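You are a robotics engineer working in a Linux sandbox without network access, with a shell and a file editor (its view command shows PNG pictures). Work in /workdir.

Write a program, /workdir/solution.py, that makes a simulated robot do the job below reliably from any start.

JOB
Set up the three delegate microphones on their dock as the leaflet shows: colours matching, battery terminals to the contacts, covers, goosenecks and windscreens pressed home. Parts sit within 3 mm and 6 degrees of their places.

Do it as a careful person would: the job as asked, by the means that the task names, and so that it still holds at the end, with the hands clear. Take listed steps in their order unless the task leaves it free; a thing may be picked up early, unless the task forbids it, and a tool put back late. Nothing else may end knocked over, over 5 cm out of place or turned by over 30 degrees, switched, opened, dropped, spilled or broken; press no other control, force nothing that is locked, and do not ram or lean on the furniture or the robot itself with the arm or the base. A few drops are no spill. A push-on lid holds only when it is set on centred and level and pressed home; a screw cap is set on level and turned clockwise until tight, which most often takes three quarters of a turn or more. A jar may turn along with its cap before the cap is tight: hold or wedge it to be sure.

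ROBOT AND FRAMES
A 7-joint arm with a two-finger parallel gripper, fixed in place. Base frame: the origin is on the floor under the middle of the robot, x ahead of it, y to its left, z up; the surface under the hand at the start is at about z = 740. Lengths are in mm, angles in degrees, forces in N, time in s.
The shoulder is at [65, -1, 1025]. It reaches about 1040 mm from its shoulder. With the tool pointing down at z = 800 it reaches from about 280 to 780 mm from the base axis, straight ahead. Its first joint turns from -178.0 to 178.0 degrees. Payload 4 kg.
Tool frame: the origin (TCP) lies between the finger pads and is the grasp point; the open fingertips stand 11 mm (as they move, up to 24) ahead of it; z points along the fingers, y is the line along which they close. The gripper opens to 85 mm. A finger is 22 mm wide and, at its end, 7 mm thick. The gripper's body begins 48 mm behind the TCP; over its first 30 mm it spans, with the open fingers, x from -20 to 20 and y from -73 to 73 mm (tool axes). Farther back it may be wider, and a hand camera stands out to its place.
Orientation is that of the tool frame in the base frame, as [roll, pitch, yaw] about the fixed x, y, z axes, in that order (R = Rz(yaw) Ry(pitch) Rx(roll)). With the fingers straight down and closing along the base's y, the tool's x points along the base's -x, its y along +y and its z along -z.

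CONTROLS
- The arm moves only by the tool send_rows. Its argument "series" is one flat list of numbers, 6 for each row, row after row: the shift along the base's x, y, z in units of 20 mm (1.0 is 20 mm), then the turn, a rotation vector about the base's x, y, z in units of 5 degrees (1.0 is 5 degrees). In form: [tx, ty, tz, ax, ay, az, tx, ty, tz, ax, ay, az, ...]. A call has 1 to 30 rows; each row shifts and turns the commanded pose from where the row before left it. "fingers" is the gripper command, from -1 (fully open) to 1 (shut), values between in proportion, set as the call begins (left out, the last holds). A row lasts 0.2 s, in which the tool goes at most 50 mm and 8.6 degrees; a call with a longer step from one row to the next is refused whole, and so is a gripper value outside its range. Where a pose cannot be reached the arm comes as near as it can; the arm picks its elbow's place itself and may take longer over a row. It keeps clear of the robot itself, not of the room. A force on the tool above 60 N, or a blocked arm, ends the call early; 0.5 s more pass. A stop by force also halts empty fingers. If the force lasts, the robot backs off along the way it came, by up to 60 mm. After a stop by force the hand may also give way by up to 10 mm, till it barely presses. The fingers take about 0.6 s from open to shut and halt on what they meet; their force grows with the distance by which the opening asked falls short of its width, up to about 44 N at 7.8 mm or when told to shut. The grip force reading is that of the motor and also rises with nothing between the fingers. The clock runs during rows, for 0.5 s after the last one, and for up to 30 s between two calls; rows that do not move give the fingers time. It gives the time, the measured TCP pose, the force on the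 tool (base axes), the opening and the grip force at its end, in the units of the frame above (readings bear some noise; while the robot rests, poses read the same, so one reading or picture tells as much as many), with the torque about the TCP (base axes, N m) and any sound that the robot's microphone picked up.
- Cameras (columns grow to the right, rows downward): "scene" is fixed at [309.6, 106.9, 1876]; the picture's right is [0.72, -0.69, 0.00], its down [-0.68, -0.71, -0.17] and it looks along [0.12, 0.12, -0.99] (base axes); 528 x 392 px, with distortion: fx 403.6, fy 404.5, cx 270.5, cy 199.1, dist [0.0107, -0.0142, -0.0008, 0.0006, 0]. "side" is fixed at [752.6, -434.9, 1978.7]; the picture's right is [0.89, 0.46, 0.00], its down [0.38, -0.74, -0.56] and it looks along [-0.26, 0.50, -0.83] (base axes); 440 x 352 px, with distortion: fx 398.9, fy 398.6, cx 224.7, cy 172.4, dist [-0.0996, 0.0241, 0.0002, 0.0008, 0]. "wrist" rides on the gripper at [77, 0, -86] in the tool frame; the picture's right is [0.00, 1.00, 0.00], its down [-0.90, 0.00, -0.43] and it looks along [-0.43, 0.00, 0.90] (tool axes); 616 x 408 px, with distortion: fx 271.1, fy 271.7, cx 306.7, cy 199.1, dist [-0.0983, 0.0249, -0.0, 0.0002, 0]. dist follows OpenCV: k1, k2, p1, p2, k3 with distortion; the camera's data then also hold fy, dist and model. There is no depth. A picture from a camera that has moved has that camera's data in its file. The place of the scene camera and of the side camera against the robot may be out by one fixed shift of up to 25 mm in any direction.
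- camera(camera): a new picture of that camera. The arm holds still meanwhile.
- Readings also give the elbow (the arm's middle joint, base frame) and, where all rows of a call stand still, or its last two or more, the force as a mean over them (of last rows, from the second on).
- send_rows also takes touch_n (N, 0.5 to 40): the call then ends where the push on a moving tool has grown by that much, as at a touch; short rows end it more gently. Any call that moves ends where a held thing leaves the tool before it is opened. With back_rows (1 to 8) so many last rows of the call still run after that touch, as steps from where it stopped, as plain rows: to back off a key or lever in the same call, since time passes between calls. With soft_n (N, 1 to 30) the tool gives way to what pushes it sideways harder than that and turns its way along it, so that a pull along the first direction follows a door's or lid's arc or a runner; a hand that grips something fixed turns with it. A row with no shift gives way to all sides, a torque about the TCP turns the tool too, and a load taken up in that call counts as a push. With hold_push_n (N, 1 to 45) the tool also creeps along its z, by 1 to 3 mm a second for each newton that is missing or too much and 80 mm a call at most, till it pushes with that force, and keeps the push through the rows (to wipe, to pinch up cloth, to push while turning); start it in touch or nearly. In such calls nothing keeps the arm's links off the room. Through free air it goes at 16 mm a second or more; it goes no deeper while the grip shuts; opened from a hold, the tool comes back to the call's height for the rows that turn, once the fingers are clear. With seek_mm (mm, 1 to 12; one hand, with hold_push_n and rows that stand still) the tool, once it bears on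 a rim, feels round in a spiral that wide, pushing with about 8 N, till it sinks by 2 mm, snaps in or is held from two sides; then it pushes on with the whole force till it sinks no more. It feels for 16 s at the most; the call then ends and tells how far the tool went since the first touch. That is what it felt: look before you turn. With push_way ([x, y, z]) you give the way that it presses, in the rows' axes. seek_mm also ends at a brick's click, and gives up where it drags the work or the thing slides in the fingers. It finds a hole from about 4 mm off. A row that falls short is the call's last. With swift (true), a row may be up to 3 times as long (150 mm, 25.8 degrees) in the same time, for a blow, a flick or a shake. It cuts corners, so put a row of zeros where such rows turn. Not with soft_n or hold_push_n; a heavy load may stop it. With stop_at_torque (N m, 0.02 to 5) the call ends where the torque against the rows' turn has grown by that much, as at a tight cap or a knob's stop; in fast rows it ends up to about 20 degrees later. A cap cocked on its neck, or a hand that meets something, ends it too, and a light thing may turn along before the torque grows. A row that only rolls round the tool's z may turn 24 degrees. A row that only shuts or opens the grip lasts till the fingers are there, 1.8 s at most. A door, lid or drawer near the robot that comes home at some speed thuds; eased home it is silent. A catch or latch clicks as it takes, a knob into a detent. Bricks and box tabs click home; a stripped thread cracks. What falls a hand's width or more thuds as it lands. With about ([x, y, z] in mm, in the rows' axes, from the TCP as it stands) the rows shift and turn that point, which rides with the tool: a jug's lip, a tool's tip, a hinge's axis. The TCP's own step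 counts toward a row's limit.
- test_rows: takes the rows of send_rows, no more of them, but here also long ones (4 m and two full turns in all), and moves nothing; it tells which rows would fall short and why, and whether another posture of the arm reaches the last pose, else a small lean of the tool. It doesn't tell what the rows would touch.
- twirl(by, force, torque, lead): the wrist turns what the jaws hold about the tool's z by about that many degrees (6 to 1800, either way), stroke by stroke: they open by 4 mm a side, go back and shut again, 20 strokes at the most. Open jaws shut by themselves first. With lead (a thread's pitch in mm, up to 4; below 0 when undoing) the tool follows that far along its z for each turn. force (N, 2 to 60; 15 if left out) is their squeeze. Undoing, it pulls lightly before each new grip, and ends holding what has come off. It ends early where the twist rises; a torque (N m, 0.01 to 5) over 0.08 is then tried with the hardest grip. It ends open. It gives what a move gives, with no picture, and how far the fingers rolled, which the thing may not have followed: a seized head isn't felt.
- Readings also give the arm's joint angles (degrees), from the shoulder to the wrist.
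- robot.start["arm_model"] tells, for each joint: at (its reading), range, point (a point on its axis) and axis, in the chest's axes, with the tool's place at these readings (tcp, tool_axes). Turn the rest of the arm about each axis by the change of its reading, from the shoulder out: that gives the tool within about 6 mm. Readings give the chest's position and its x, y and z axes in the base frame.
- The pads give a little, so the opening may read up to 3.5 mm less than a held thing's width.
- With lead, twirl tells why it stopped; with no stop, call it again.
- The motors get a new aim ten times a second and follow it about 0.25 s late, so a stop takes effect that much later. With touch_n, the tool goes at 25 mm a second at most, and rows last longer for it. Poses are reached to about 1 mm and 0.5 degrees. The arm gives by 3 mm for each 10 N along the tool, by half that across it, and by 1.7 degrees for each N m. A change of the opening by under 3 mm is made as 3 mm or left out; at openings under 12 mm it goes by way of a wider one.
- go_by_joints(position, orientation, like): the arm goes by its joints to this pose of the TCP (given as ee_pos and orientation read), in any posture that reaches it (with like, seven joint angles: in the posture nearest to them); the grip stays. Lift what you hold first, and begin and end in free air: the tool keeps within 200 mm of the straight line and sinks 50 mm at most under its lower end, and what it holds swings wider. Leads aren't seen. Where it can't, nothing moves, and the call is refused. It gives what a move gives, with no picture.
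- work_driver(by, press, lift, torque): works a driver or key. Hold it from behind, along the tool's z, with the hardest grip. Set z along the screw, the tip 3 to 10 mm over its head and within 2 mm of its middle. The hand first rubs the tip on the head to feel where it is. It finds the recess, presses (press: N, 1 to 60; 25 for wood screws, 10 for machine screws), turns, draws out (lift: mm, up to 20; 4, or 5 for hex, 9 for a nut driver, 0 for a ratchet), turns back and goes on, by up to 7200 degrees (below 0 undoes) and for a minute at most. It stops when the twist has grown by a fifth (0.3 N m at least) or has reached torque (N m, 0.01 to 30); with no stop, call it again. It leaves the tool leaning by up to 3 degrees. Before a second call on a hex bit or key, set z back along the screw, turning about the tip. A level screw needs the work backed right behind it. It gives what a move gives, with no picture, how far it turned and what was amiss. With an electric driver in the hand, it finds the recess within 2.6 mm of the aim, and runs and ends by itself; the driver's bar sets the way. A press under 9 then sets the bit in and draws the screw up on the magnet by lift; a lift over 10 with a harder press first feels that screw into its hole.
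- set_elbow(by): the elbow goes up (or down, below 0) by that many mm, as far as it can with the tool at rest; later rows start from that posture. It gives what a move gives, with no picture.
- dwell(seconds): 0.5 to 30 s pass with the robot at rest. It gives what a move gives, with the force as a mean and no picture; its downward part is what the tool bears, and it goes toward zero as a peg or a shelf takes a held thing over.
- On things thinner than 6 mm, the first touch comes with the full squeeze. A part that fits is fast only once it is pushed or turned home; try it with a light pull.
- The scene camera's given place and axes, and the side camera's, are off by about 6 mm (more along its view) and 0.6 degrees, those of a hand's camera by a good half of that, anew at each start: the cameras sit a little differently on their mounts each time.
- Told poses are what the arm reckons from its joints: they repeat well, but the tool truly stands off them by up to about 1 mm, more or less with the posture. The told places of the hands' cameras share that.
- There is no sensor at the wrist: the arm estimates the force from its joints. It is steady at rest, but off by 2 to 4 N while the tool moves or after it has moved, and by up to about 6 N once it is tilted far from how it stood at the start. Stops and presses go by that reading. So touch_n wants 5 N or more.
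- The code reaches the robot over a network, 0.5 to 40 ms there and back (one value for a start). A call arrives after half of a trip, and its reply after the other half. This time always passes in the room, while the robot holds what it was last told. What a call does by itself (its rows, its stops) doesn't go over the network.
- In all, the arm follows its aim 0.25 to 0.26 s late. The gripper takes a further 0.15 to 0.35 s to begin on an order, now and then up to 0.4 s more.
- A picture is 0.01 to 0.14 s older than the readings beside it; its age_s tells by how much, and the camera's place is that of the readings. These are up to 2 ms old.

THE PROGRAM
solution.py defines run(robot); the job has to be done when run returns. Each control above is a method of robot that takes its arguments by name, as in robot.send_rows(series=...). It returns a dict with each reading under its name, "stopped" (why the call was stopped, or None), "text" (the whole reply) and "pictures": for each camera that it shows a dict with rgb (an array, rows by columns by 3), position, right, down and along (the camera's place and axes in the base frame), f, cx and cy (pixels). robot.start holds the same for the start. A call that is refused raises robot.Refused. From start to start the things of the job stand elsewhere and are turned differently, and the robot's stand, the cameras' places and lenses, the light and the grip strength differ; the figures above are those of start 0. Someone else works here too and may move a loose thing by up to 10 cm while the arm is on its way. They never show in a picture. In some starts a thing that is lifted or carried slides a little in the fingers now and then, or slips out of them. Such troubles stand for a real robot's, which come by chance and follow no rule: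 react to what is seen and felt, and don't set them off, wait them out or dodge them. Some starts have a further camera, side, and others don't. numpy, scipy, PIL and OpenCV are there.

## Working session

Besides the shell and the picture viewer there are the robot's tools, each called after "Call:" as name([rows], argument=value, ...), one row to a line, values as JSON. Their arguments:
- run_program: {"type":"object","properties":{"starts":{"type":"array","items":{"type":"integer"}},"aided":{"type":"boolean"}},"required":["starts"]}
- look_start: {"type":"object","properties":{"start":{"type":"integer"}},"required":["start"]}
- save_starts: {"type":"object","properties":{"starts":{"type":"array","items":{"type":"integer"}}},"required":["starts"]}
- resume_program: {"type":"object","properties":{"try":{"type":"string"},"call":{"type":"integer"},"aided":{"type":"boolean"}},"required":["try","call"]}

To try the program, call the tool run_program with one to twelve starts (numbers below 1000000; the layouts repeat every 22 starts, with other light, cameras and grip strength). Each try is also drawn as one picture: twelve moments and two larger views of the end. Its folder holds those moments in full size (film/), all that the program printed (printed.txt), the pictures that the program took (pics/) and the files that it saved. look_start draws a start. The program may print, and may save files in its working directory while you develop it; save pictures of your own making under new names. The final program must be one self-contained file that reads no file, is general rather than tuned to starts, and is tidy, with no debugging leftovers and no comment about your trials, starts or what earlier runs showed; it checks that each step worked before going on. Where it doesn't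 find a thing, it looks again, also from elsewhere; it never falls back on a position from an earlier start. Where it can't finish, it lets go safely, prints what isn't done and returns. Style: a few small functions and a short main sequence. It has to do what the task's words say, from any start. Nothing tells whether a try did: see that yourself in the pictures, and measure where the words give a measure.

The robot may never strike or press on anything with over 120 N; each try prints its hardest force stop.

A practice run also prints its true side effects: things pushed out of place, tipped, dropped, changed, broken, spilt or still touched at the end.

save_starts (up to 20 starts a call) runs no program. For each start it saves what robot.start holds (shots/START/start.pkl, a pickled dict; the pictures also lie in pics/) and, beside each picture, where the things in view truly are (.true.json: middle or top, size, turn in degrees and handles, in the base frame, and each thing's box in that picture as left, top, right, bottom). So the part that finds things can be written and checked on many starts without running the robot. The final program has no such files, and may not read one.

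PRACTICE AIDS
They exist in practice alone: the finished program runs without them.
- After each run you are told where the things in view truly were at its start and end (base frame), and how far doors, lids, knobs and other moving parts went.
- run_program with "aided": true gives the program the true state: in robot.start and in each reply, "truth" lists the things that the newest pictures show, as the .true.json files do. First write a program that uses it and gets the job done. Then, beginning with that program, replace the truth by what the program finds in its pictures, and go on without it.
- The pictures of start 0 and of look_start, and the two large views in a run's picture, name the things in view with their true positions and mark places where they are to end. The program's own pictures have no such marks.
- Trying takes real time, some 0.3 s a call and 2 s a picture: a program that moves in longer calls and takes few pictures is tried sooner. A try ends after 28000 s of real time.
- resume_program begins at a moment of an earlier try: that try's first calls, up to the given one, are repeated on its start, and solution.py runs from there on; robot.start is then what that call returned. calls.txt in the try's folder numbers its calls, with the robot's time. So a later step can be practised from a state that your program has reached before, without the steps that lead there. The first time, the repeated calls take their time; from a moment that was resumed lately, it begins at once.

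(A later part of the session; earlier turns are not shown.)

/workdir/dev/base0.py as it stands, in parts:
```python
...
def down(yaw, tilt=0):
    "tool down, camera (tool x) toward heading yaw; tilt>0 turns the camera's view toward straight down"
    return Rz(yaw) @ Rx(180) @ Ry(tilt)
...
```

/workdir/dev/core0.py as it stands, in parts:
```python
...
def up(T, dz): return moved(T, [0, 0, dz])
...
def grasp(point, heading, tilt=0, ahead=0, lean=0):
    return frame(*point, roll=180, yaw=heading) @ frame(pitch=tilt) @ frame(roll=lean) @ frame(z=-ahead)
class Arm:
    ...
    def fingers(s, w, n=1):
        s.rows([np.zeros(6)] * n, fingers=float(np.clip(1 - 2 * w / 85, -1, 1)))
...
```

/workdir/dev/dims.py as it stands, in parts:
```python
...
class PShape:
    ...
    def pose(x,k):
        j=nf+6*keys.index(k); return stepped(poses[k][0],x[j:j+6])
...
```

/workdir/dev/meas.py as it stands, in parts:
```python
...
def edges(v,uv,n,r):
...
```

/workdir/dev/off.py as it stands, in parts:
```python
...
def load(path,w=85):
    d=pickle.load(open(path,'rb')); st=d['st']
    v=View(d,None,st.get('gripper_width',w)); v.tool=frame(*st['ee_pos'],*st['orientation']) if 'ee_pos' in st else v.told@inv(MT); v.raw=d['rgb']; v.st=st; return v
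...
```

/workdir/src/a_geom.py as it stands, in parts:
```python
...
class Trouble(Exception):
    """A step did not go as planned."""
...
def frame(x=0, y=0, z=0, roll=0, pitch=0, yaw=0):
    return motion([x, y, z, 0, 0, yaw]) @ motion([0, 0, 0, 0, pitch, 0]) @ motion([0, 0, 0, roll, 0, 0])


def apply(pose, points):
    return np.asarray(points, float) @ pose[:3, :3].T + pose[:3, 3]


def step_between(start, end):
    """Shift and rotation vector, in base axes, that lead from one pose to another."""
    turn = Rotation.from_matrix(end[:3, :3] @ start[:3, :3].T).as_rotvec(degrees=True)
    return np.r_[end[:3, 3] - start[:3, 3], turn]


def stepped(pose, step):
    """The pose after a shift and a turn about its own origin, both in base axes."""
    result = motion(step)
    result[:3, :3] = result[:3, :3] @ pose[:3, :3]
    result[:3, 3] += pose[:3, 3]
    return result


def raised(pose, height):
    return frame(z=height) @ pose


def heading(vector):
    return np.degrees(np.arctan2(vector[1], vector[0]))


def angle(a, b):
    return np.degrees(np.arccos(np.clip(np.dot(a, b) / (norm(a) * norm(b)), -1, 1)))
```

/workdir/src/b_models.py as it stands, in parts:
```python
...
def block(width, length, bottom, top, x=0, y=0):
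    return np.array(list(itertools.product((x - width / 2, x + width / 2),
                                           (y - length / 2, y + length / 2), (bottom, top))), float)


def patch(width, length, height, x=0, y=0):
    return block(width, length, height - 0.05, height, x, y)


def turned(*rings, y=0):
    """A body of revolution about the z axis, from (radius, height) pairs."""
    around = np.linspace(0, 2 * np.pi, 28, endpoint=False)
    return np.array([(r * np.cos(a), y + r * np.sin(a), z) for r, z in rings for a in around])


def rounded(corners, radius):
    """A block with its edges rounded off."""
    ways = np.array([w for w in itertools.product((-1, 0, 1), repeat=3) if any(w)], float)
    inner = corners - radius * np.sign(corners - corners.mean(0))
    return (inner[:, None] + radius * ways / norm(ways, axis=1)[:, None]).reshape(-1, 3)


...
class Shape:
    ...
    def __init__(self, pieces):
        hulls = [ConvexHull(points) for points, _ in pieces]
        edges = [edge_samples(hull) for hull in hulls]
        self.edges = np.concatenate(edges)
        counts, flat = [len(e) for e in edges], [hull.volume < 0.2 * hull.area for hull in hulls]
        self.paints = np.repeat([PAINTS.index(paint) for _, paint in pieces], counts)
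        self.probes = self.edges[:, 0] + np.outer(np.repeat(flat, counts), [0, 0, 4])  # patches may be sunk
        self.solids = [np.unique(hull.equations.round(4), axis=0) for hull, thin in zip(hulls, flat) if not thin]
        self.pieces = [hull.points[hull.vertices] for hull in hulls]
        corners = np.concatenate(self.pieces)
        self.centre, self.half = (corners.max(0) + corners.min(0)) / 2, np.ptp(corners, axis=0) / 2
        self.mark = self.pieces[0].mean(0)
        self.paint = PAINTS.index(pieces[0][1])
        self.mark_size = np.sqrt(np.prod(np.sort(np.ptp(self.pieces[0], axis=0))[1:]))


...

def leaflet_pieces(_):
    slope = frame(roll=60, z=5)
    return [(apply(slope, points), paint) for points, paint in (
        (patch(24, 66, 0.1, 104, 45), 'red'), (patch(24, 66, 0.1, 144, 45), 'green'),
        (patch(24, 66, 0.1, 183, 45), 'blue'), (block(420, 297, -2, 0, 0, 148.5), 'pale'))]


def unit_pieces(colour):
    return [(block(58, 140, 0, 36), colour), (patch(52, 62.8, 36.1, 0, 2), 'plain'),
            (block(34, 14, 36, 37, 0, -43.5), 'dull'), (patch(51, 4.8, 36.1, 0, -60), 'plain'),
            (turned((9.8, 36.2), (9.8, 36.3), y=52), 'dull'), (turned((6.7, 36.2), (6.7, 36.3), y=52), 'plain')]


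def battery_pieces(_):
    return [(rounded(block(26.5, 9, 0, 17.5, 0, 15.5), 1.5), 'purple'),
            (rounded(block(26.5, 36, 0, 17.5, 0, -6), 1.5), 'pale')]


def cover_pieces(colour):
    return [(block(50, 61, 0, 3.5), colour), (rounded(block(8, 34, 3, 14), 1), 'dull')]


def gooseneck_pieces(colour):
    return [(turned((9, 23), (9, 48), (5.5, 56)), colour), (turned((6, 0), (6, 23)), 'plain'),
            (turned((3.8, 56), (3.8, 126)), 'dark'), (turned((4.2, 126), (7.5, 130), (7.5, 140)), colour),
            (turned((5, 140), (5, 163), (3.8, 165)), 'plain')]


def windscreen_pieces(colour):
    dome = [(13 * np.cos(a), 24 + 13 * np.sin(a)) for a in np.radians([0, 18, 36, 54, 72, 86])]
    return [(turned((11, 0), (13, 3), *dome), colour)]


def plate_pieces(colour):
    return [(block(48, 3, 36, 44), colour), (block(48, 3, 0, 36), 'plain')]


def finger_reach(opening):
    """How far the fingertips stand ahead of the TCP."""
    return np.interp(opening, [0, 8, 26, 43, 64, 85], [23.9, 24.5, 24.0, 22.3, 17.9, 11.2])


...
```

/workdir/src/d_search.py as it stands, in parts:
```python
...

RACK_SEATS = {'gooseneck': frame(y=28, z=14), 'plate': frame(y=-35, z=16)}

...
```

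View /workdir/v/b.png

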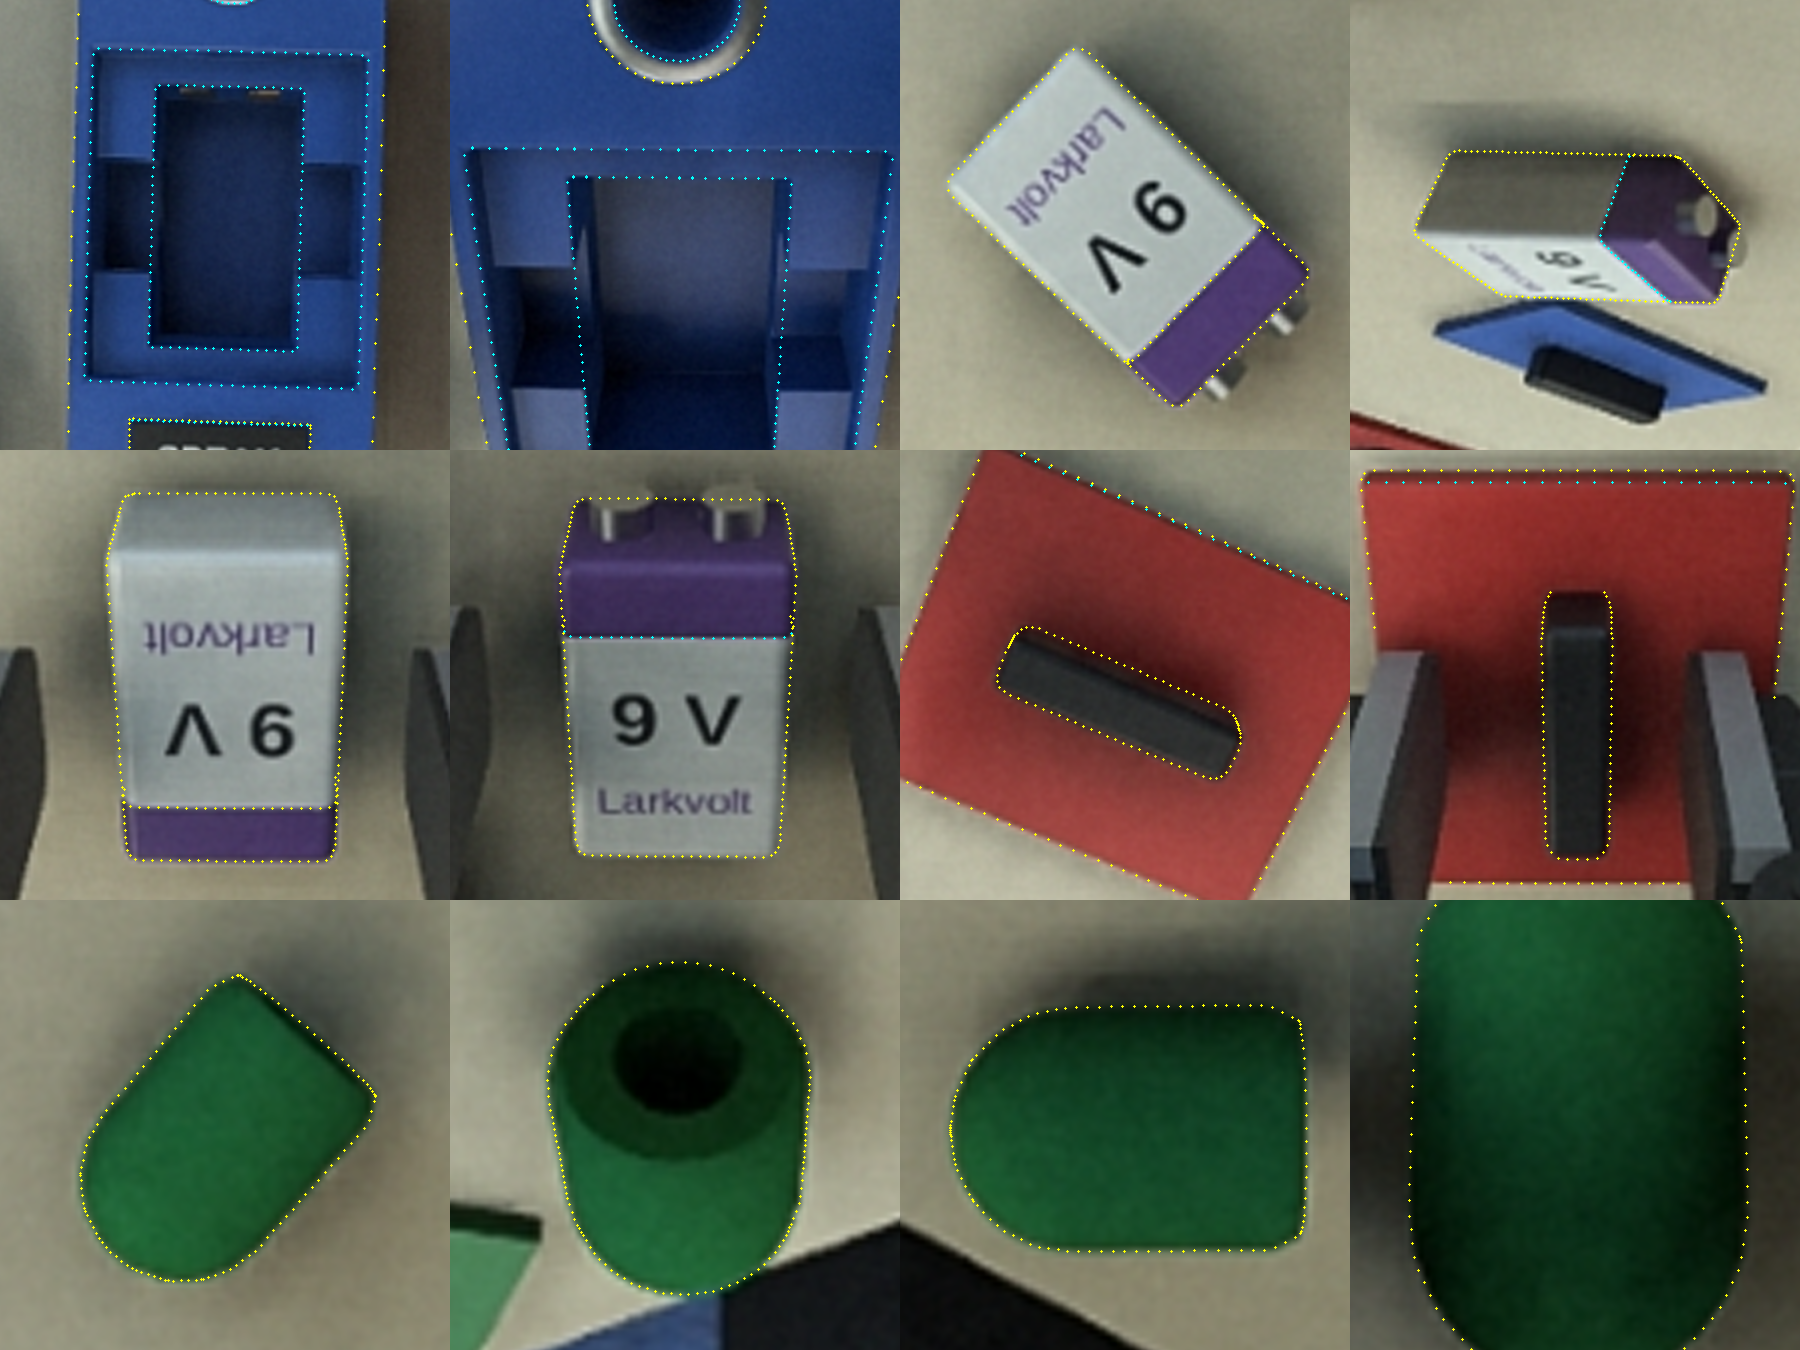

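View /workdir/v/a.png

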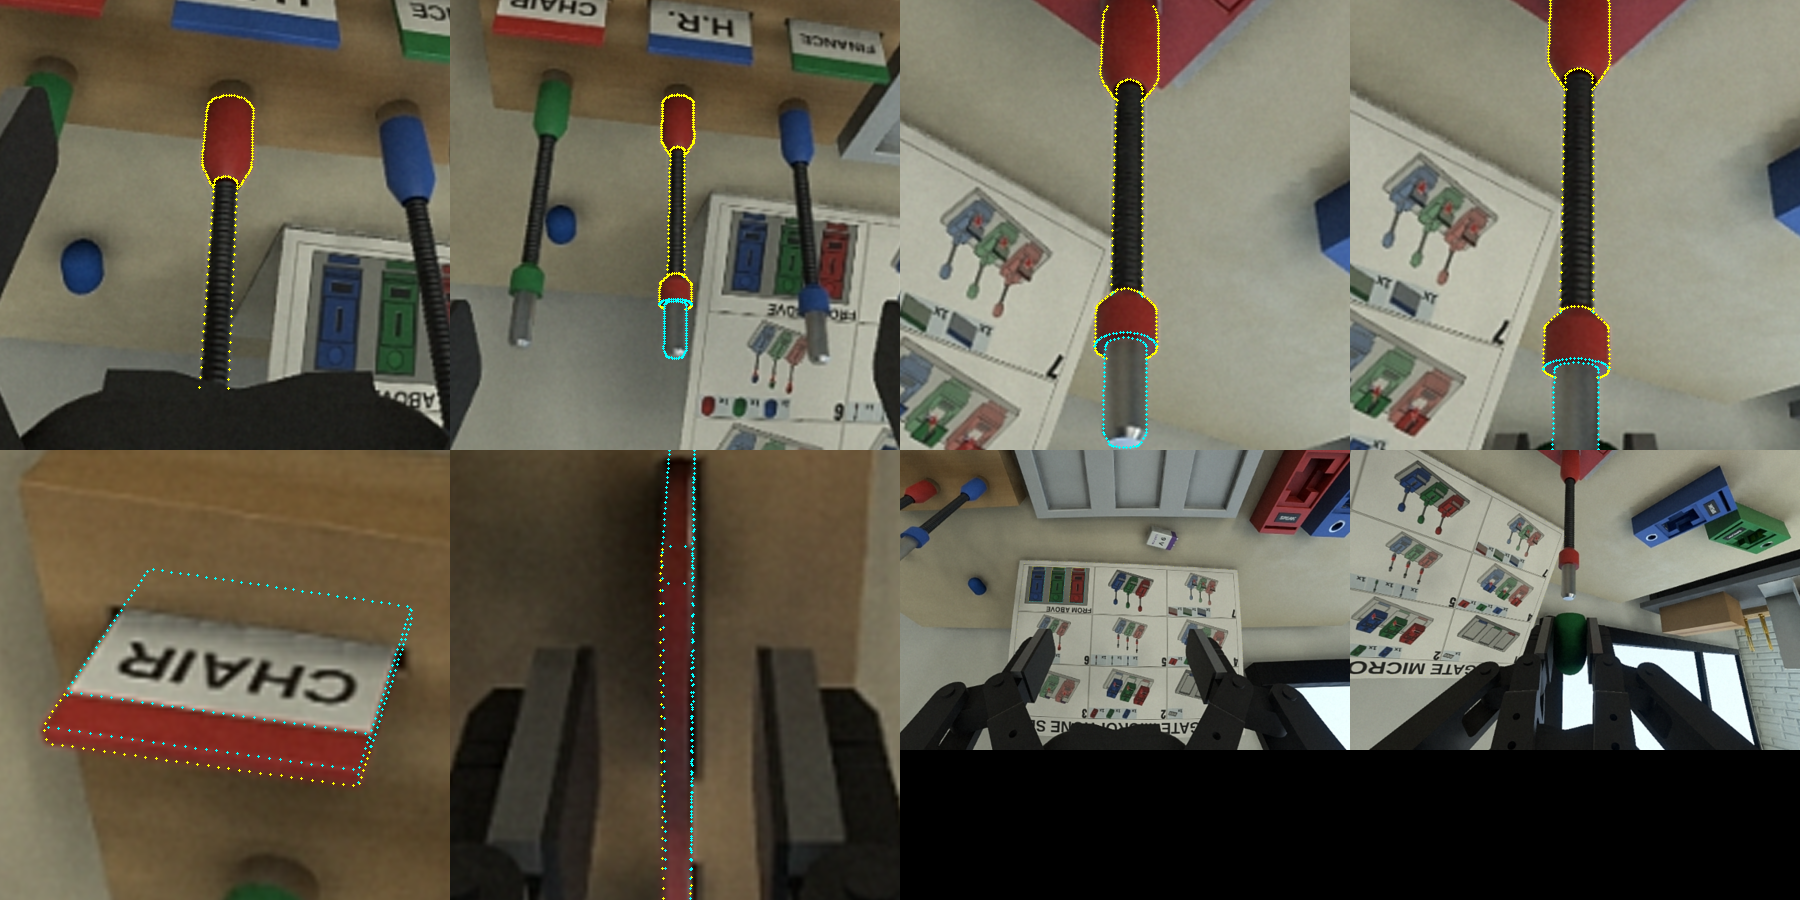

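```bash
cd /workdir && python3 - <<'EOF'
s=open('src/b_models.py').read()
a=s.index('def leaflet_pieces'); b=s.index('def finger_reach')
s=s[:a]+'''def leaflet_pieces(_):
    slope = frame(roll=60, z=6)
    sheet = apply(slope, patch(410, 295, 0, 0, 147.5))
    drawings = [(apply(slope, patch(25, 65, 0.1, 102.4 + 37.2 * i, 43.8)), colour) for i, colour in enumerate(COLOURS)]
    return drawings + [(np.r_[sheet, sheet * [1, 1, 0]], 'pale')]


def unit_pieces(colour):
    return [(block(58, 140, 0, 35.7), colour), (block(34.2, 14, 35.6, 36.7, 0, -43.7), 'dull'),
            (patch(52.1, 63.1, 35.6, 0, 1.9), 'plain'), (patch(28.8, 50.7, 31.9, 0, 1.9), 'plain'),
            (patch(51, 4.9, 35.6, 0, -60.3), 'plain'), (turned((9.9, 35.9), (9.9, 36), y=52), 'dull'),
            (turned((6.9, 36.3), (6.9, 36.4), y=52), 'plain')]


def battery_pieces(_):
    body = rounded(block(26.4, 44, 0, 17.6, 0, -2), 1.6)
    return [(np.maximum(body, [-99, 10.5, -99]), 'purple'), (np.minimum(body, [99, 10.5, 99]), 'pale')]


def cover_pieces(colour):
    return [(block(50, 61, 0, 3.5), colour), (rounded(block(8, 34, 2, 14.4), 1.6), 'dull')]


def gooseneck_pieces(colour):
    return [(turned((8.8, 23.7), (8.8, 47.7), (5.3, 55)), colour), (turned((6, 0), (6, 23.7)), 'plain'),
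            (turned((3.9, 55), (3.9, 127)), 'dark'), (turned((3.9, 127), (7.5, 131), (7.5, 141)), colour),
            (turned((5, 141), (5, 162.5), (3.7, 165)), 'plain')]


def windscreen_pieces(colour):
    dome = [(13 * np.cos(a), 24 + 13 * np.sin(a)) for a in np.radians([0, 18, 36, 54, 72, 86])]
    return [(turned((11.4, 0), (13, 3.2), *dome), colour)]


def plate_pieces(colour):
    return [(block(48, 3.2, 36, 44.2), colour), (block(48, 3.2, 0, 36), 'plain')]


'''+s[b:]
s=s.replace('''        corners = np.concatenate(self.pieces)
''','''        corners = np.concatenate(self.pieces)
        self.corners = corners[ConvexHull(corners).vertices]
        box = np.c_[np.r_[np.eye(3), -np.eye(3)], np.r_[-corners.max(0), corners.min(0)]]
        self.bulk = np.r_[np.unique(ConvexHull(corners).equations.round(3), axis=0), box]
''')
open('src/b_models.py','w').write(s)
s=open('src/d_search.py').read()
s=s.replace("frame(y=28, z=14)","frame(y=28, z=14.3)")
open('src/d_search.py','w').write(s)
EOF
cat > src/e_plan.py <<'EOF'


# ---------------------------------------------------------------- reach and room

SHOULDER, UPPER_ARM, FOREARM, HAND = np.array([60.0, 0.0, 1025.0]), 420.8, 314.4, 309.5
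NEAREST, FARTHEST = 252, 728


def forearm_frame(azimuth, radius, height):
    """The frame at the wrist, with z along the forearm, when the elbow is up."""
    span = np.hypot(radius, height)
    bend = np.arccos(np.clip((span ** 2 + FOREARM ** 2 - UPPER_ARM ** 2) / (2 * span * FOREARM), -1, 1))
    pitch = 90 - np.degrees(np.arctan2(height, radius) - bend)
    return frame(*SHOULDER, yaw=azimuth) @ frame(radius, 0, height, pitch=pitch)


def posture(tool):
    """Azimuth, radius and height of the wrist about the shoulder, then the three angles of the wrist."""
    wrist = tool[:3, 3] - HAND * tool[:3, 2] - SHOULDER
    place = heading(wrist), np.hypot(*wrist[:2]), wrist[2]
    turn = forearm_frame(*place)[:3, :3].T @ tool[:3, :3]
    return np.array([*place, heading(turn[:, 2]), angle(turn[:, 2], [0, 0, 1]), heading(turn[2] * [1, -1, 0])])


def tool_at(place):
    """The inverse of posture()."""
    return forearm_frame(*place[:3]) @ frame(pitch=place[4], yaw=place[3]) @ frame(z=HAND, yaw=place[5] + 180)


def strain(tool):
    """How awkward a tool pose is for the arm; infinite where it is out of reach."""
    _, radius, height, swing, bend, roll = posture(tool)
    span = np.hypot(radius, height)
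    if not (NEAREST <= span <= FARTHEST and 8 < bend < 113 and abs(swing) < 140):
        return np.inf
    excess = np.array([(span - 690) / 25, (285 - span) / 20, (25 - bend) / 12, (bend - 98) / 10]).clip(0)
    return excess @ excess + (swing / 110) ** 2 + (roll / 145) ** 6


def within_reach(tool):
    """The pose shifted toward or away from the robot as far as it takes to reach it."""
    azimuth, radius, height = posture(tool)[:3]
    limits = np.sqrt(np.maximum(np.array([NEAREST + 1, FARTHEST - 1]) ** 2 - height ** 2, 0))
    return frame(*apply(frame(yaw=azimuth), [np.clip(radius, *limits) - radius, 0, 0])) @ tool


def hand_balls(opening):
    """The hand, its camera and the wrist as balls (x, y, z, radius) in the tool frame."""
    tip, gap = finger_reach(opening), opening / 2
    finger = [(x, gap + 3.5, tip - back, 3.5) for x in (-8, 0, 8) for back in (3, 9, 15)]
    finger += [(x, gap + radius, tip - back, radius) for x in (-4, 4) for back, radius in ((25, 7), (37, 9), (50, 13))]
    finger += [(0, 0.55 * gap + 31, -46, 17), (0, 53, -68, 20), (0, 20, -68, 20), (77, 24, -103, 22)]
    trunk = [(0, 0, -100, 40), (50, 0, -120, 25)] + [(0, 0, -back, 48) for back in range(145, 340, 45)]
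    return np.array(finger + [(x, -y, z, radius) for x, y, z, radius in finger] + trunk)


def part_balls(part, in_hand):
    """A held part as points along its edges, in the tool frame."""
    points = part.shape.edges[:, 0]
    points = points[np.unique((points / 9).round(), axis=0, return_index=True)[1]]
    return np.c_[apply(in_hand, points), np.ones(len(points))]


def clearance(tools, balls, things, floor=TABLE):
    """The least gap that the balls keep to the things and to the floor level, over all the tool poses."""
    points = np.concatenate([apply(tool, balls[:, :3]) for tool in tools])
    radii = np.tile(balls[:, 3], len(tools))
    gap = min(40, np.min(points[:, 2] - radii) - floor)
    for thing in things:
        near = norm(points - thing.centre, axis=1) - radii < norm(thing.shape.half) + gap
        if near.any():
            planes = thing.shape.bulk @ inv(thing.pose)
            gap = min(gap, np.min((points[near] @ planes[:, :3].T + planes[:, 3]).max(1) - radii[near]))
    return gap


def line_of(start, end, stride=15):
    """Poses along a straight move, without the first."""
    step = step_between(start, end)
    count = int(max(norm(step[:3]) / stride, norm(step[3:]) / 7.5)) + 1
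    return [stepped(start, step * (i + 1) / count) for i in range(count)]


def route(start, goal, roll, balls, things):
    """The lowest clear way: up, round the robot and down. `roll` is the present angle of the last joint."""
    def way(height, bow):
        ends = [within_reach(raised(tool, max(0, height - tool[2, 3]))) for tool in (start, goal)]
        a, b = map(posture, ends)
        a[5] += 360 * round((roll - a[5]) / 360)
        count = int(np.max(np.abs(b - a) / [3, 25, 25, 7, 7, 7]) + abs(bow) / 12) + 1
        corners = [within_reach(raised(start, rise)) for rise in np.arange(0, ends[0][2, 3] - start[2, 3], 25)]
        for share in np.linspace(0, 1, count + 1):
            tool = tool_at(a + share * (b - a))
            tool[2, 3] = ends[0][2, 3] + share * (ends[1][2, 3] - ends[0][2, 3])
            aside = apply(frame(yaw=posture(tool)[0]), [bow * min(1, 5 * share, 5 - 5 * share), 0, 0])
            corners.append(within_reach(frame(*aside) @ tool))
        corners += [within_reach(raised(goal, rise)) for rise in np.arange(0, ends[1][2, 3] - goal[2, 3], 25)[::-1]]
        return corners + [goal]

    floor, options = TABLE + 35, []
    enough = min(14, clearance([start], balls, things) - 1, clearance([goal], balls, things) - 1)
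    for height in np.arange(min(start[2, 3], goal[2, 3]), 1260, 25):
        for bow in (0, -60, 60):
            corners = way(height, bow)
            poses = [pose for a, b in zip(corners, corners[1:]) for pose in line_of(a, b)]
            afield = [p for p in poses if min(norm((p - end)[:2, 3]) for end in (start, goal)) > 30]
            gap = min(clearance(poses, balls, things), clearance(afield, balls, [], floor) if afield else 40)
            if gap >= enough:
                return corners
            options.append((gap, corners))
    gap, corners = max(options, key=lambda option: option[0])
    if gap < 2:
        raise Trouble('no clear way')
    return corners


# ---------------------------------------------------------------- grasps

# A pinch closes along an axis of the part, about `centre`, with the fingertips `depth` below that.
Pinch = namedtuple('Pinch', 'axis width centre depth')
# A part sits at `seat` on its host, `sink` below the rim; `spins` are the turns about z that look the same.
Fitting = namedtuple('Fitting', 'host seat sink spins pinches')
ROUND = range(0, 360, 20)
FITTINGS = {
    'unit': Fitting('dock', frame(0, 4.5, 13.5), 9.5, [0], [Pinch(0, 58, (0, 2, 18), 4)]),
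    'battery': Fitting('unit', frame(0, 2, 14.2), 21.5, [0], [
        Pinch(0, 26.4, (0, -1, 8.8), 1.5), Pinch(1, 48, (0, 0, 8.8), 5), Pinch(2, 17.6, (0, -1, 8.8), 8)]),
    'cover': Fitting('unit', frame(0, 2, 32), 4, [0, 180], [Pinch(0, 8, (0, 0, 9), 3.8)]),
    'gooseneck': Fitting('unit', frame(0, 52, 21), 16, ROUND, [Pinch(1, 9.7, (0, 0, 153), 10.5)]),
    'windscreen': Fitting('gooseneck', frame(z=141), 24, ROUND, [
        Pinch(1, 26, (0, 0, 16), 10.5), Pinch(2, 37, (0, 0, 18.5), 9)]),
    'plate': Fitting('unit', frame(0, -60.2, 22.2), 13.5, [0, 180], [Pinch(1, 3, (0, 0, 32), 12)]),
}
Grasp = namedtuple('Grasp', 'cost pinch opening tool in_hand')


def spun(part, pose):
    """The poses that a round part may be said to have; when it lies, its y axis is level."""
    if FITTINGS[part.kind].spins is not ROUND:
        return [pose]
    if abs(pose[2, 2]) > 0.9:
        return [pose @ frame(yaw=spin) for spin in ROUND[:len(ROUND) // 2]]
    return [pose @ frame(yaw=heading(-pose[2, :2]))]


def squared(in_hand, pinch):
    """The pose in the hand once the closing pads have lined the part up and centred it."""
    axis = in_hand[:3, pinch.axis] * np.sign(in_hand[1, pinch.axis])
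    centre = apply(in_hand, pinch.centre)
    turn = np.degrees(np.cross(axis, [0, 1, 0]))
    return stepped(frame(*centre), [0, -centre[1], 0, *turn]) @ frame(*-centre) @ in_hand


def grasps(part, pose, things, leans):
    """All ways to take the part at a pose that are within reach and leave room for the fingers."""
    for number, pinch in enumerate(FITTINGS[part.kind].pinches):
        for own, flip in itertools.product(spun(part, pose), (1, -1)):
            across = flip * own[:3, pinch.axis]
            if abs(across[2]) > 0.5:
                continue
            base = frame(*apply(own, pinch.centre), roll=180 - np.degrees(np.arcsin(across[2])),
                         yaw=heading(across) + 90)
            for tilt, lean in itertools.product((0, 10, -10, 20, -20, 32, -32, 45, -45), leans):
                ahead = (pinch.depth - 11 * abs(np.sin(np.radians(tilt)))) / np.cos(np.radians(tilt))
                tool = base @ frame(roll=lean, pitch=tilt) @ frame(z=ahead - finger_reach(pinch.width))
                cost = strain(tool) + number + abs(tilt) / 20 + abs(lean) / 4
                if cost == np.inf or ahead < -2:
                    continue
                way = line_of(tool, approach(tool)) + [tool]
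                for play in (20, 10):
                    opening = min(85, pinch.width + play)
                    gap = clearance(way, hand_balls(opening), things, -np.inf)
                    if gap > 2.5 and clearance([tool], hand_balls(pinch.width), []) > 0.8:
                        cost += max(0, 12 - gap) / 6 + (20 - play) / 10
                        yield Grasp(cost, pinch, opening, tool, squared(inv(tool) @ own, pinch))
                        break


def approach(tool):
    """Where the hand waits and looks before it goes down to a grasp."""
    return within_reach(raised(tool @ frame(z=-20), 45))
EOF
cat > dev/t6.py <<'EOF'
exec(open('dev/off.py').read())
for s in (0,5,9,13):
    d=pickle.load(open(f'shots/{s}/start.pkl','rb')); T=frame(*d['ee_pos'],*d['orientation']); print(posture(T),d['joint angles'],np.abs(tool_at(posture(T))-T).max())
print(posture(frame(529.8,-279.0,911.3,179.8,-45.2,-29.9)),posture(frame(556.3,140.8,952.6,-179.8,45.2,-140.1)),'[36,24,46,125,-94,45,-59]')
EOF
python3 dev/t6.py
```

```text
[ 82.42 416.04 294.8   -0.    69.86 -97.48] [81.6, 16.7, -0.9, 93.4, 0.3, 69.9, 97.4] 9.947598300641403e-14
[  64.13  425.64  299.8     0.     71.25 -115.97] [63.6, 17.7, -0.4, 91.0, 0.1, 71.2, 116.0] 2.842170943040401e-14
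[  19.75  434.36  328.5     0.     76.72 -160.25] [-13.3, 25.1, -50.3, 84.3, 19.4, 79.6, 142.2] 5.684341886080802e-14
[   5.47  483.6   269.3    -0.     70.07 -174.53] [-25.3, 36.5, -53.8, 82.1, 29.6, 76.2, 150.0] 3.552713678800501e-14
[ -31.06  326.8   104.38  177.87   16.95 -178.78] [  0.13 327.13 145.68  92.01  26.84  57.41] [36,24,46,125,-94,45,-59]
```

```bash
cd /workdir; ls . src dev; wc src/*.py; cat src/a_geom.py src/b_models.py
```

```text
.:
dev
pics
runs
shots
solution.py
src
start0
tab.py
v

dev:
Q.pkl
base0.py
c1.py
cal.pkl
core0.py
d1.py
d2.py
d3.py
dims.py
e1.py
e2.py
e3.py
e4.py
e5.py
inv0.pkl
inv1.pkl
inv10.pkl
inv11.pkl
inv12.pkl
inv13.pkl
inv14.pkl
inv15.pkl
inv16.pkl
inv17.pkl
inv18.pkl
inv19.pkl
inv2.pkl
inv20.pkl
inv21.pkl
inv3.pkl
inv4.pkl
inv5.pkl
inv6.pkl
inv7.pkl
inv8.pkl
inv9.pkl
m1.py
m2.py
m3.py
m4.py
meas.py
mont.py
off.py
rect.py
t1.py
t2.py
t3.py
t4.py
t5.py
t6.py

src:
a_geom.py
b_models.py
c_vision.py
d_search.py
e_plan.py
   65   275  1979 src/a_geom.py
  151   872  6819 src/b_models.py
  176  1204  9116 src/c_vision.py
  103   741  5563 src/d_search.py
  181  1299  9372 src/e_plan.py
  676  4391 32849 total
"""Sets up three delegate microphones on their dock, guided by the wrist camera.

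Every part has a model made of painted convex pieces. The models are fitted to the edges in the
pictures, on the table as well as in the hand, and they also serve to plan grasps and paths.
Lengths are in mm, angles in degrees, forces in N; poses are 4 x 4 matrices in the base frame.
"""
import itertools
from collections import namedtuple

import cv2
import numpy as np
from numpy.linalg import inv, norm
from scipy.spatial import ConvexHull
from scipy.spatial.transform import Rotation

TABLE = 740.0
COLOURS = ('red', 'green', 'blue')


class Trouble(Exception):
    """A step did not go as planned."""


# ---------------------------------------------------------------- poses

def motion(vector):
    """The pose given by a shift and a rotation vector."""
    pose = np.eye(4)
    pose[:3, :3] = cv2.Rodrigues(np.radians(np.array(vector[3:], float)))[0]
    pose[:3, 3] = vector[:3]
    return pose


def frame(x=0, y=0, z=0, roll=0, pitch=0, yaw=0):
    return motion([x, y, z, 0, 0, yaw]) @ motion([0, 0, 0, 0, pitch, 0]) @ motion([0, 0, 0, roll, 0, 0])


def apply(pose, points):
    return np.asarray(points, float) @ pose[:3, :3].T + pose[:3, 3]


def step_between(start, end):
    """Shift and rotation vector, in base axes, that lead from one pose to another."""
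    turn = Rotation.from_matrix(end[:3, :3] @ start[:3, :3].T).as_rotvec(degrees=True)
    return np.r_[end[:3, 3] - start[:3, 3], turn]


def stepped(pose, step):
    """The pose after a shift and a turn about its own origin, both in base axes."""
    result = motion(step)
    result[:3, :3] = result[:3, :3] @ pose[:3, :3]
    result[:3, 3] += pose[:3, 3]
    return result


def raised(pose, height):
    return frame(z=height) @ pose


def heading(vector):
    return np.degrees(np.arctan2(vector[1], vector[0]))


def angle(a, b):
    return np.degrees(np.arccos(np.clip(np.dot(a, b) / (norm(a) * norm(b)), -1, 1)))


# ---------------------------------------------------------------- models

HUES = {'red': 3, 'green': 205, 'blue': 125, 'purple': 69, 'wood': -54}
PAINTS = list(HUES) + ['pale', 'dark', 'dull', 'plain']


def block(width, length, bottom, top, x=0, y=0):
    return np.array(list(itertools.product((x - width / 2, x + width / 2),
                                           (y - length / 2, y + length / 2), (bottom, top))), float)


def patch(width, length, height, x=0, y=0):
    return block(width, length, height - 0.05, height, x, y)


def turned(*rings, y=0):
    """A body of revolution about the z axis, from (radius, height) pairs."""
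    around = np.linspace(0, 2 * np.pi, 28, endpoint=False)
    return np.array([(r * np.cos(a), y + r * np.sin(a), z) for r, z in rings for a in around])


def rounded(corners, radius):
    """A block with its edges rounded off."""
    ways = np.array([w for w in itertools.product((-1, 0, 1), repeat=3) if any(w)], float)
    inner = corners - radius * np.sign(corners - corners.mean(0))
    return (inner[:, None] + radius * ways / norm(ways, axis=1)[:, None]).reshape(-1, 3)


def edge_samples(hull):
    """Points along the edges of a convex hull: point, direction and the normals of both faces."""
    spacing = max(1.2, np.ptp(hull.points, axis=0).max() / 30)
    normals, samples = hull.equations[:, :3], []
    for face, others in enumerate(hull.neighbors):
        for corner, other in enumerate(others):
            if other > face and normals[face] @ normals[other] < 0.9999:
                a, b = hull.points[np.delete(hull.simplices[face], corner)]
                count = int(norm(b - a) / spacing + 0.85)
                samples += [(a + (b - a) * (i + 0.5) / count, (b - a) / norm(b - a), normals[face], normals[other])
                            for i in range(count)]
    return np.array(samples)


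class Shape:
    """Convex pieces, each given as (corner points, paint)."""

    def __init__(self, pieces):
        hulls = [ConvexHull(points) for points, _ in pieces]
        edges = [edge_samples(hull) for hull in hulls]
        self.edges = np.concatenate(edges)
        counts, flat = [len(e) for e in edges], [hull.volume < 0.2 * hull.area for hull in hulls]
        self.paints = np.repeat([PAINTS.index(paint) for _, paint in pieces], counts)
        self.probes = self.edges[:, 0] + np.outer(np.repeat(flat, counts), [0, 0, 4])  # patches may be sunk
        self.solids = [np.unique(hull.equations.round(4), axis=0) for hull, thin in zip(hulls, flat) if not thin]
        self.pieces = [hull.points[hull.vertices] for hull in hulls]
        corners = np.concatenate(self.pieces)
        self.corners = corners[ConvexHull(corners).vertices]
        box = np.c_[np.r_[np.eye(3), -np.eye(3)], np.r_[-corners.max(0), corners.min(0)]]
        self.bulk = np.r_[np.unique(ConvexHull(corners).equations.round(3), axis=0), box]
        self.centre, self.half = (corners.max(0) + corners.min(0)) / 2, np.ptp(corners, axis=0) / 2
        self.mark = self.pieces[0].mean(0)
        self.paint = PAINTS.index(pieces[0][1])
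        self.mark_size = np.sqrt(np.prod(np.sort(np.ptp(self.pieces[0], axis=0))[1:]))


BAYS = {'red': -95, 'green': 0, 'blue': 95}


def dock_pieces(_):
    return ([(patch(50, 11, 23.2, x, -78.5), colour) for colour, x in BAYS.items()]
            + [(block(290, 175, 0, 23), 'pale')]
            + [(patch(60.4 + 2 * lip, 142.4 + 2 * lip, 21 + lip, x, 4.5), 'plain')
               for x in BAYS.values() for lip in (0, 2)])


def rack_pieces(_):
    return [(block(210, 120, 0, 30), 'wood')]


def leaflet_pieces(_):
    slope = frame(roll=60, z=6)
    sheet = apply(slope, patch(410, 295, 0, 0, 147.5))
    drawings = [(apply(slope, patch(25, 65, 0.1, 102.4 + 37.2 * i, 43.8)), colour) for i, colour in enumerate(COLOURS)]
    return drawings + [(np.r_[sheet, sheet * [1, 1, 0]], 'pale')]


def unit_pieces(colour):
    return [(block(58, 140, 0, 35.7), colour), (block(34.2, 14, 35.6, 36.7, 0, -43.7), 'dull'),
            (patch(52.1, 63.1, 35.6, 0, 1.9), 'plain'), (patch(28.8, 50.7, 31.9, 0, 1.9), 'plain'),
            (patch(51, 4.9, 35.6, 0, -60.3), 'plain'), (turned((9.9, 35.9), (9.9, 36), y=52), 'dull'),
            (turned((6.9, 36.3), (6.9, 36.4), y=52), 'plain')]


def battery_pieces(_):
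    body = rounded(block(26.4, 44, 0, 17.6, 0, -2), 1.6)
    return [(np.maximum(body, [-99, 10.5, -99]), 'purple'), (np.minimum(body, [99, 10.5, 99]), 'pale')]


def cover_pieces(colour):
    return [(block(50, 61, 0, 3.5), colour), (rounded(block(8, 34, 2, 14.4), 1.6), 'dull')]


def gooseneck_pieces(colour):
    return [(turned((8.8, 23.7), (8.8, 47.7), (5.3, 55)), colour), (turned((6, 0), (6, 23.7)), 'plain'),
            (turned((3.9, 55), (3.9, 127)), 'dark'), (turned((3.9, 127), (7.5, 131), (7.5, 141)), colour),
            (turned((5, 141), (5, 162.5), (3.7, 165)), 'plain')]


def windscreen_pieces(colour):
    dome = [(13 * np.cos(a), 24 + 13 * np.sin(a)) for a in np.radians([0, 18, 36, 54, 72, 86])]
    return [(turned((11.4, 0), (13, 3.2), *dome), colour)]


def plate_pieces(colour):
    return [(block(48, 3.2, 36, 44.2), colour), (block(48, 3.2, 0, 36), 'plain')]


def finger_reach(opening):
    """How far the fingertips stand ahead of the TCP."""
    return np.interp(opening, [0, 8, 26, 43, 64, 85], [23.9, 24.5, 24.0, 22.3, 17.9, 11.2])


def hand_solids(opening):
    """The fingers and the palm in the tool frame, a little oversize, as they hide things from the camera."""
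    tip, gap = finger_reach(opening), opening / 2
    outlines = [[(12, gap - 1, tip + 1), (12, gap + 8, tip + 1), (12, gap - 1, tip - 55), (12, gap + 8, tip - 55)],
                [(12, gap + 6, tip - 15), (12, gap + 14, tip - 17), (12, gap + 22, tip - 50), (12, gap + 2, tip - 55)],
                [(19, gap - 1, tip - 46), (15, gap + 27, tip - 47), (15, 68, -78), (20, 6, -80)]]
    pieces = [[(side * x, finger * y, z) for x, y, z in outline for side in (-1, 1)]
              for outline in outlines for finger in (-1, 1)]
    return [ConvexHull(points).equations for points in pieces + [block(62, 76, -130, -62)]]


class Thing:
    """A thing of the job, with its latest known pose."""
    MODELS = {'dock': dock_pieces, 'rack': rack_pieces, 'leaflet': leaflet_pieces, 'unit': unit_pieces,
              'battery': battery_pieces, 'cover': cover_pieces, 'gooseneck': gooseneck_pieces,
              'windscreen': windscreen_pieces, 'plate': plate_pieces}

    def __init__(self, kind, colour=None):
        self.kind, self.colour = kind, colour
        self.shape = Shape(self.MODELS[kind](colour))
        self.pose = None

    def __str__(self):
        return f'{self.kind} ({self.colour})' if self.colour else self.kind

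    @property
    def centre(self):
        return apply(self.pose, self.shape.centre)
```

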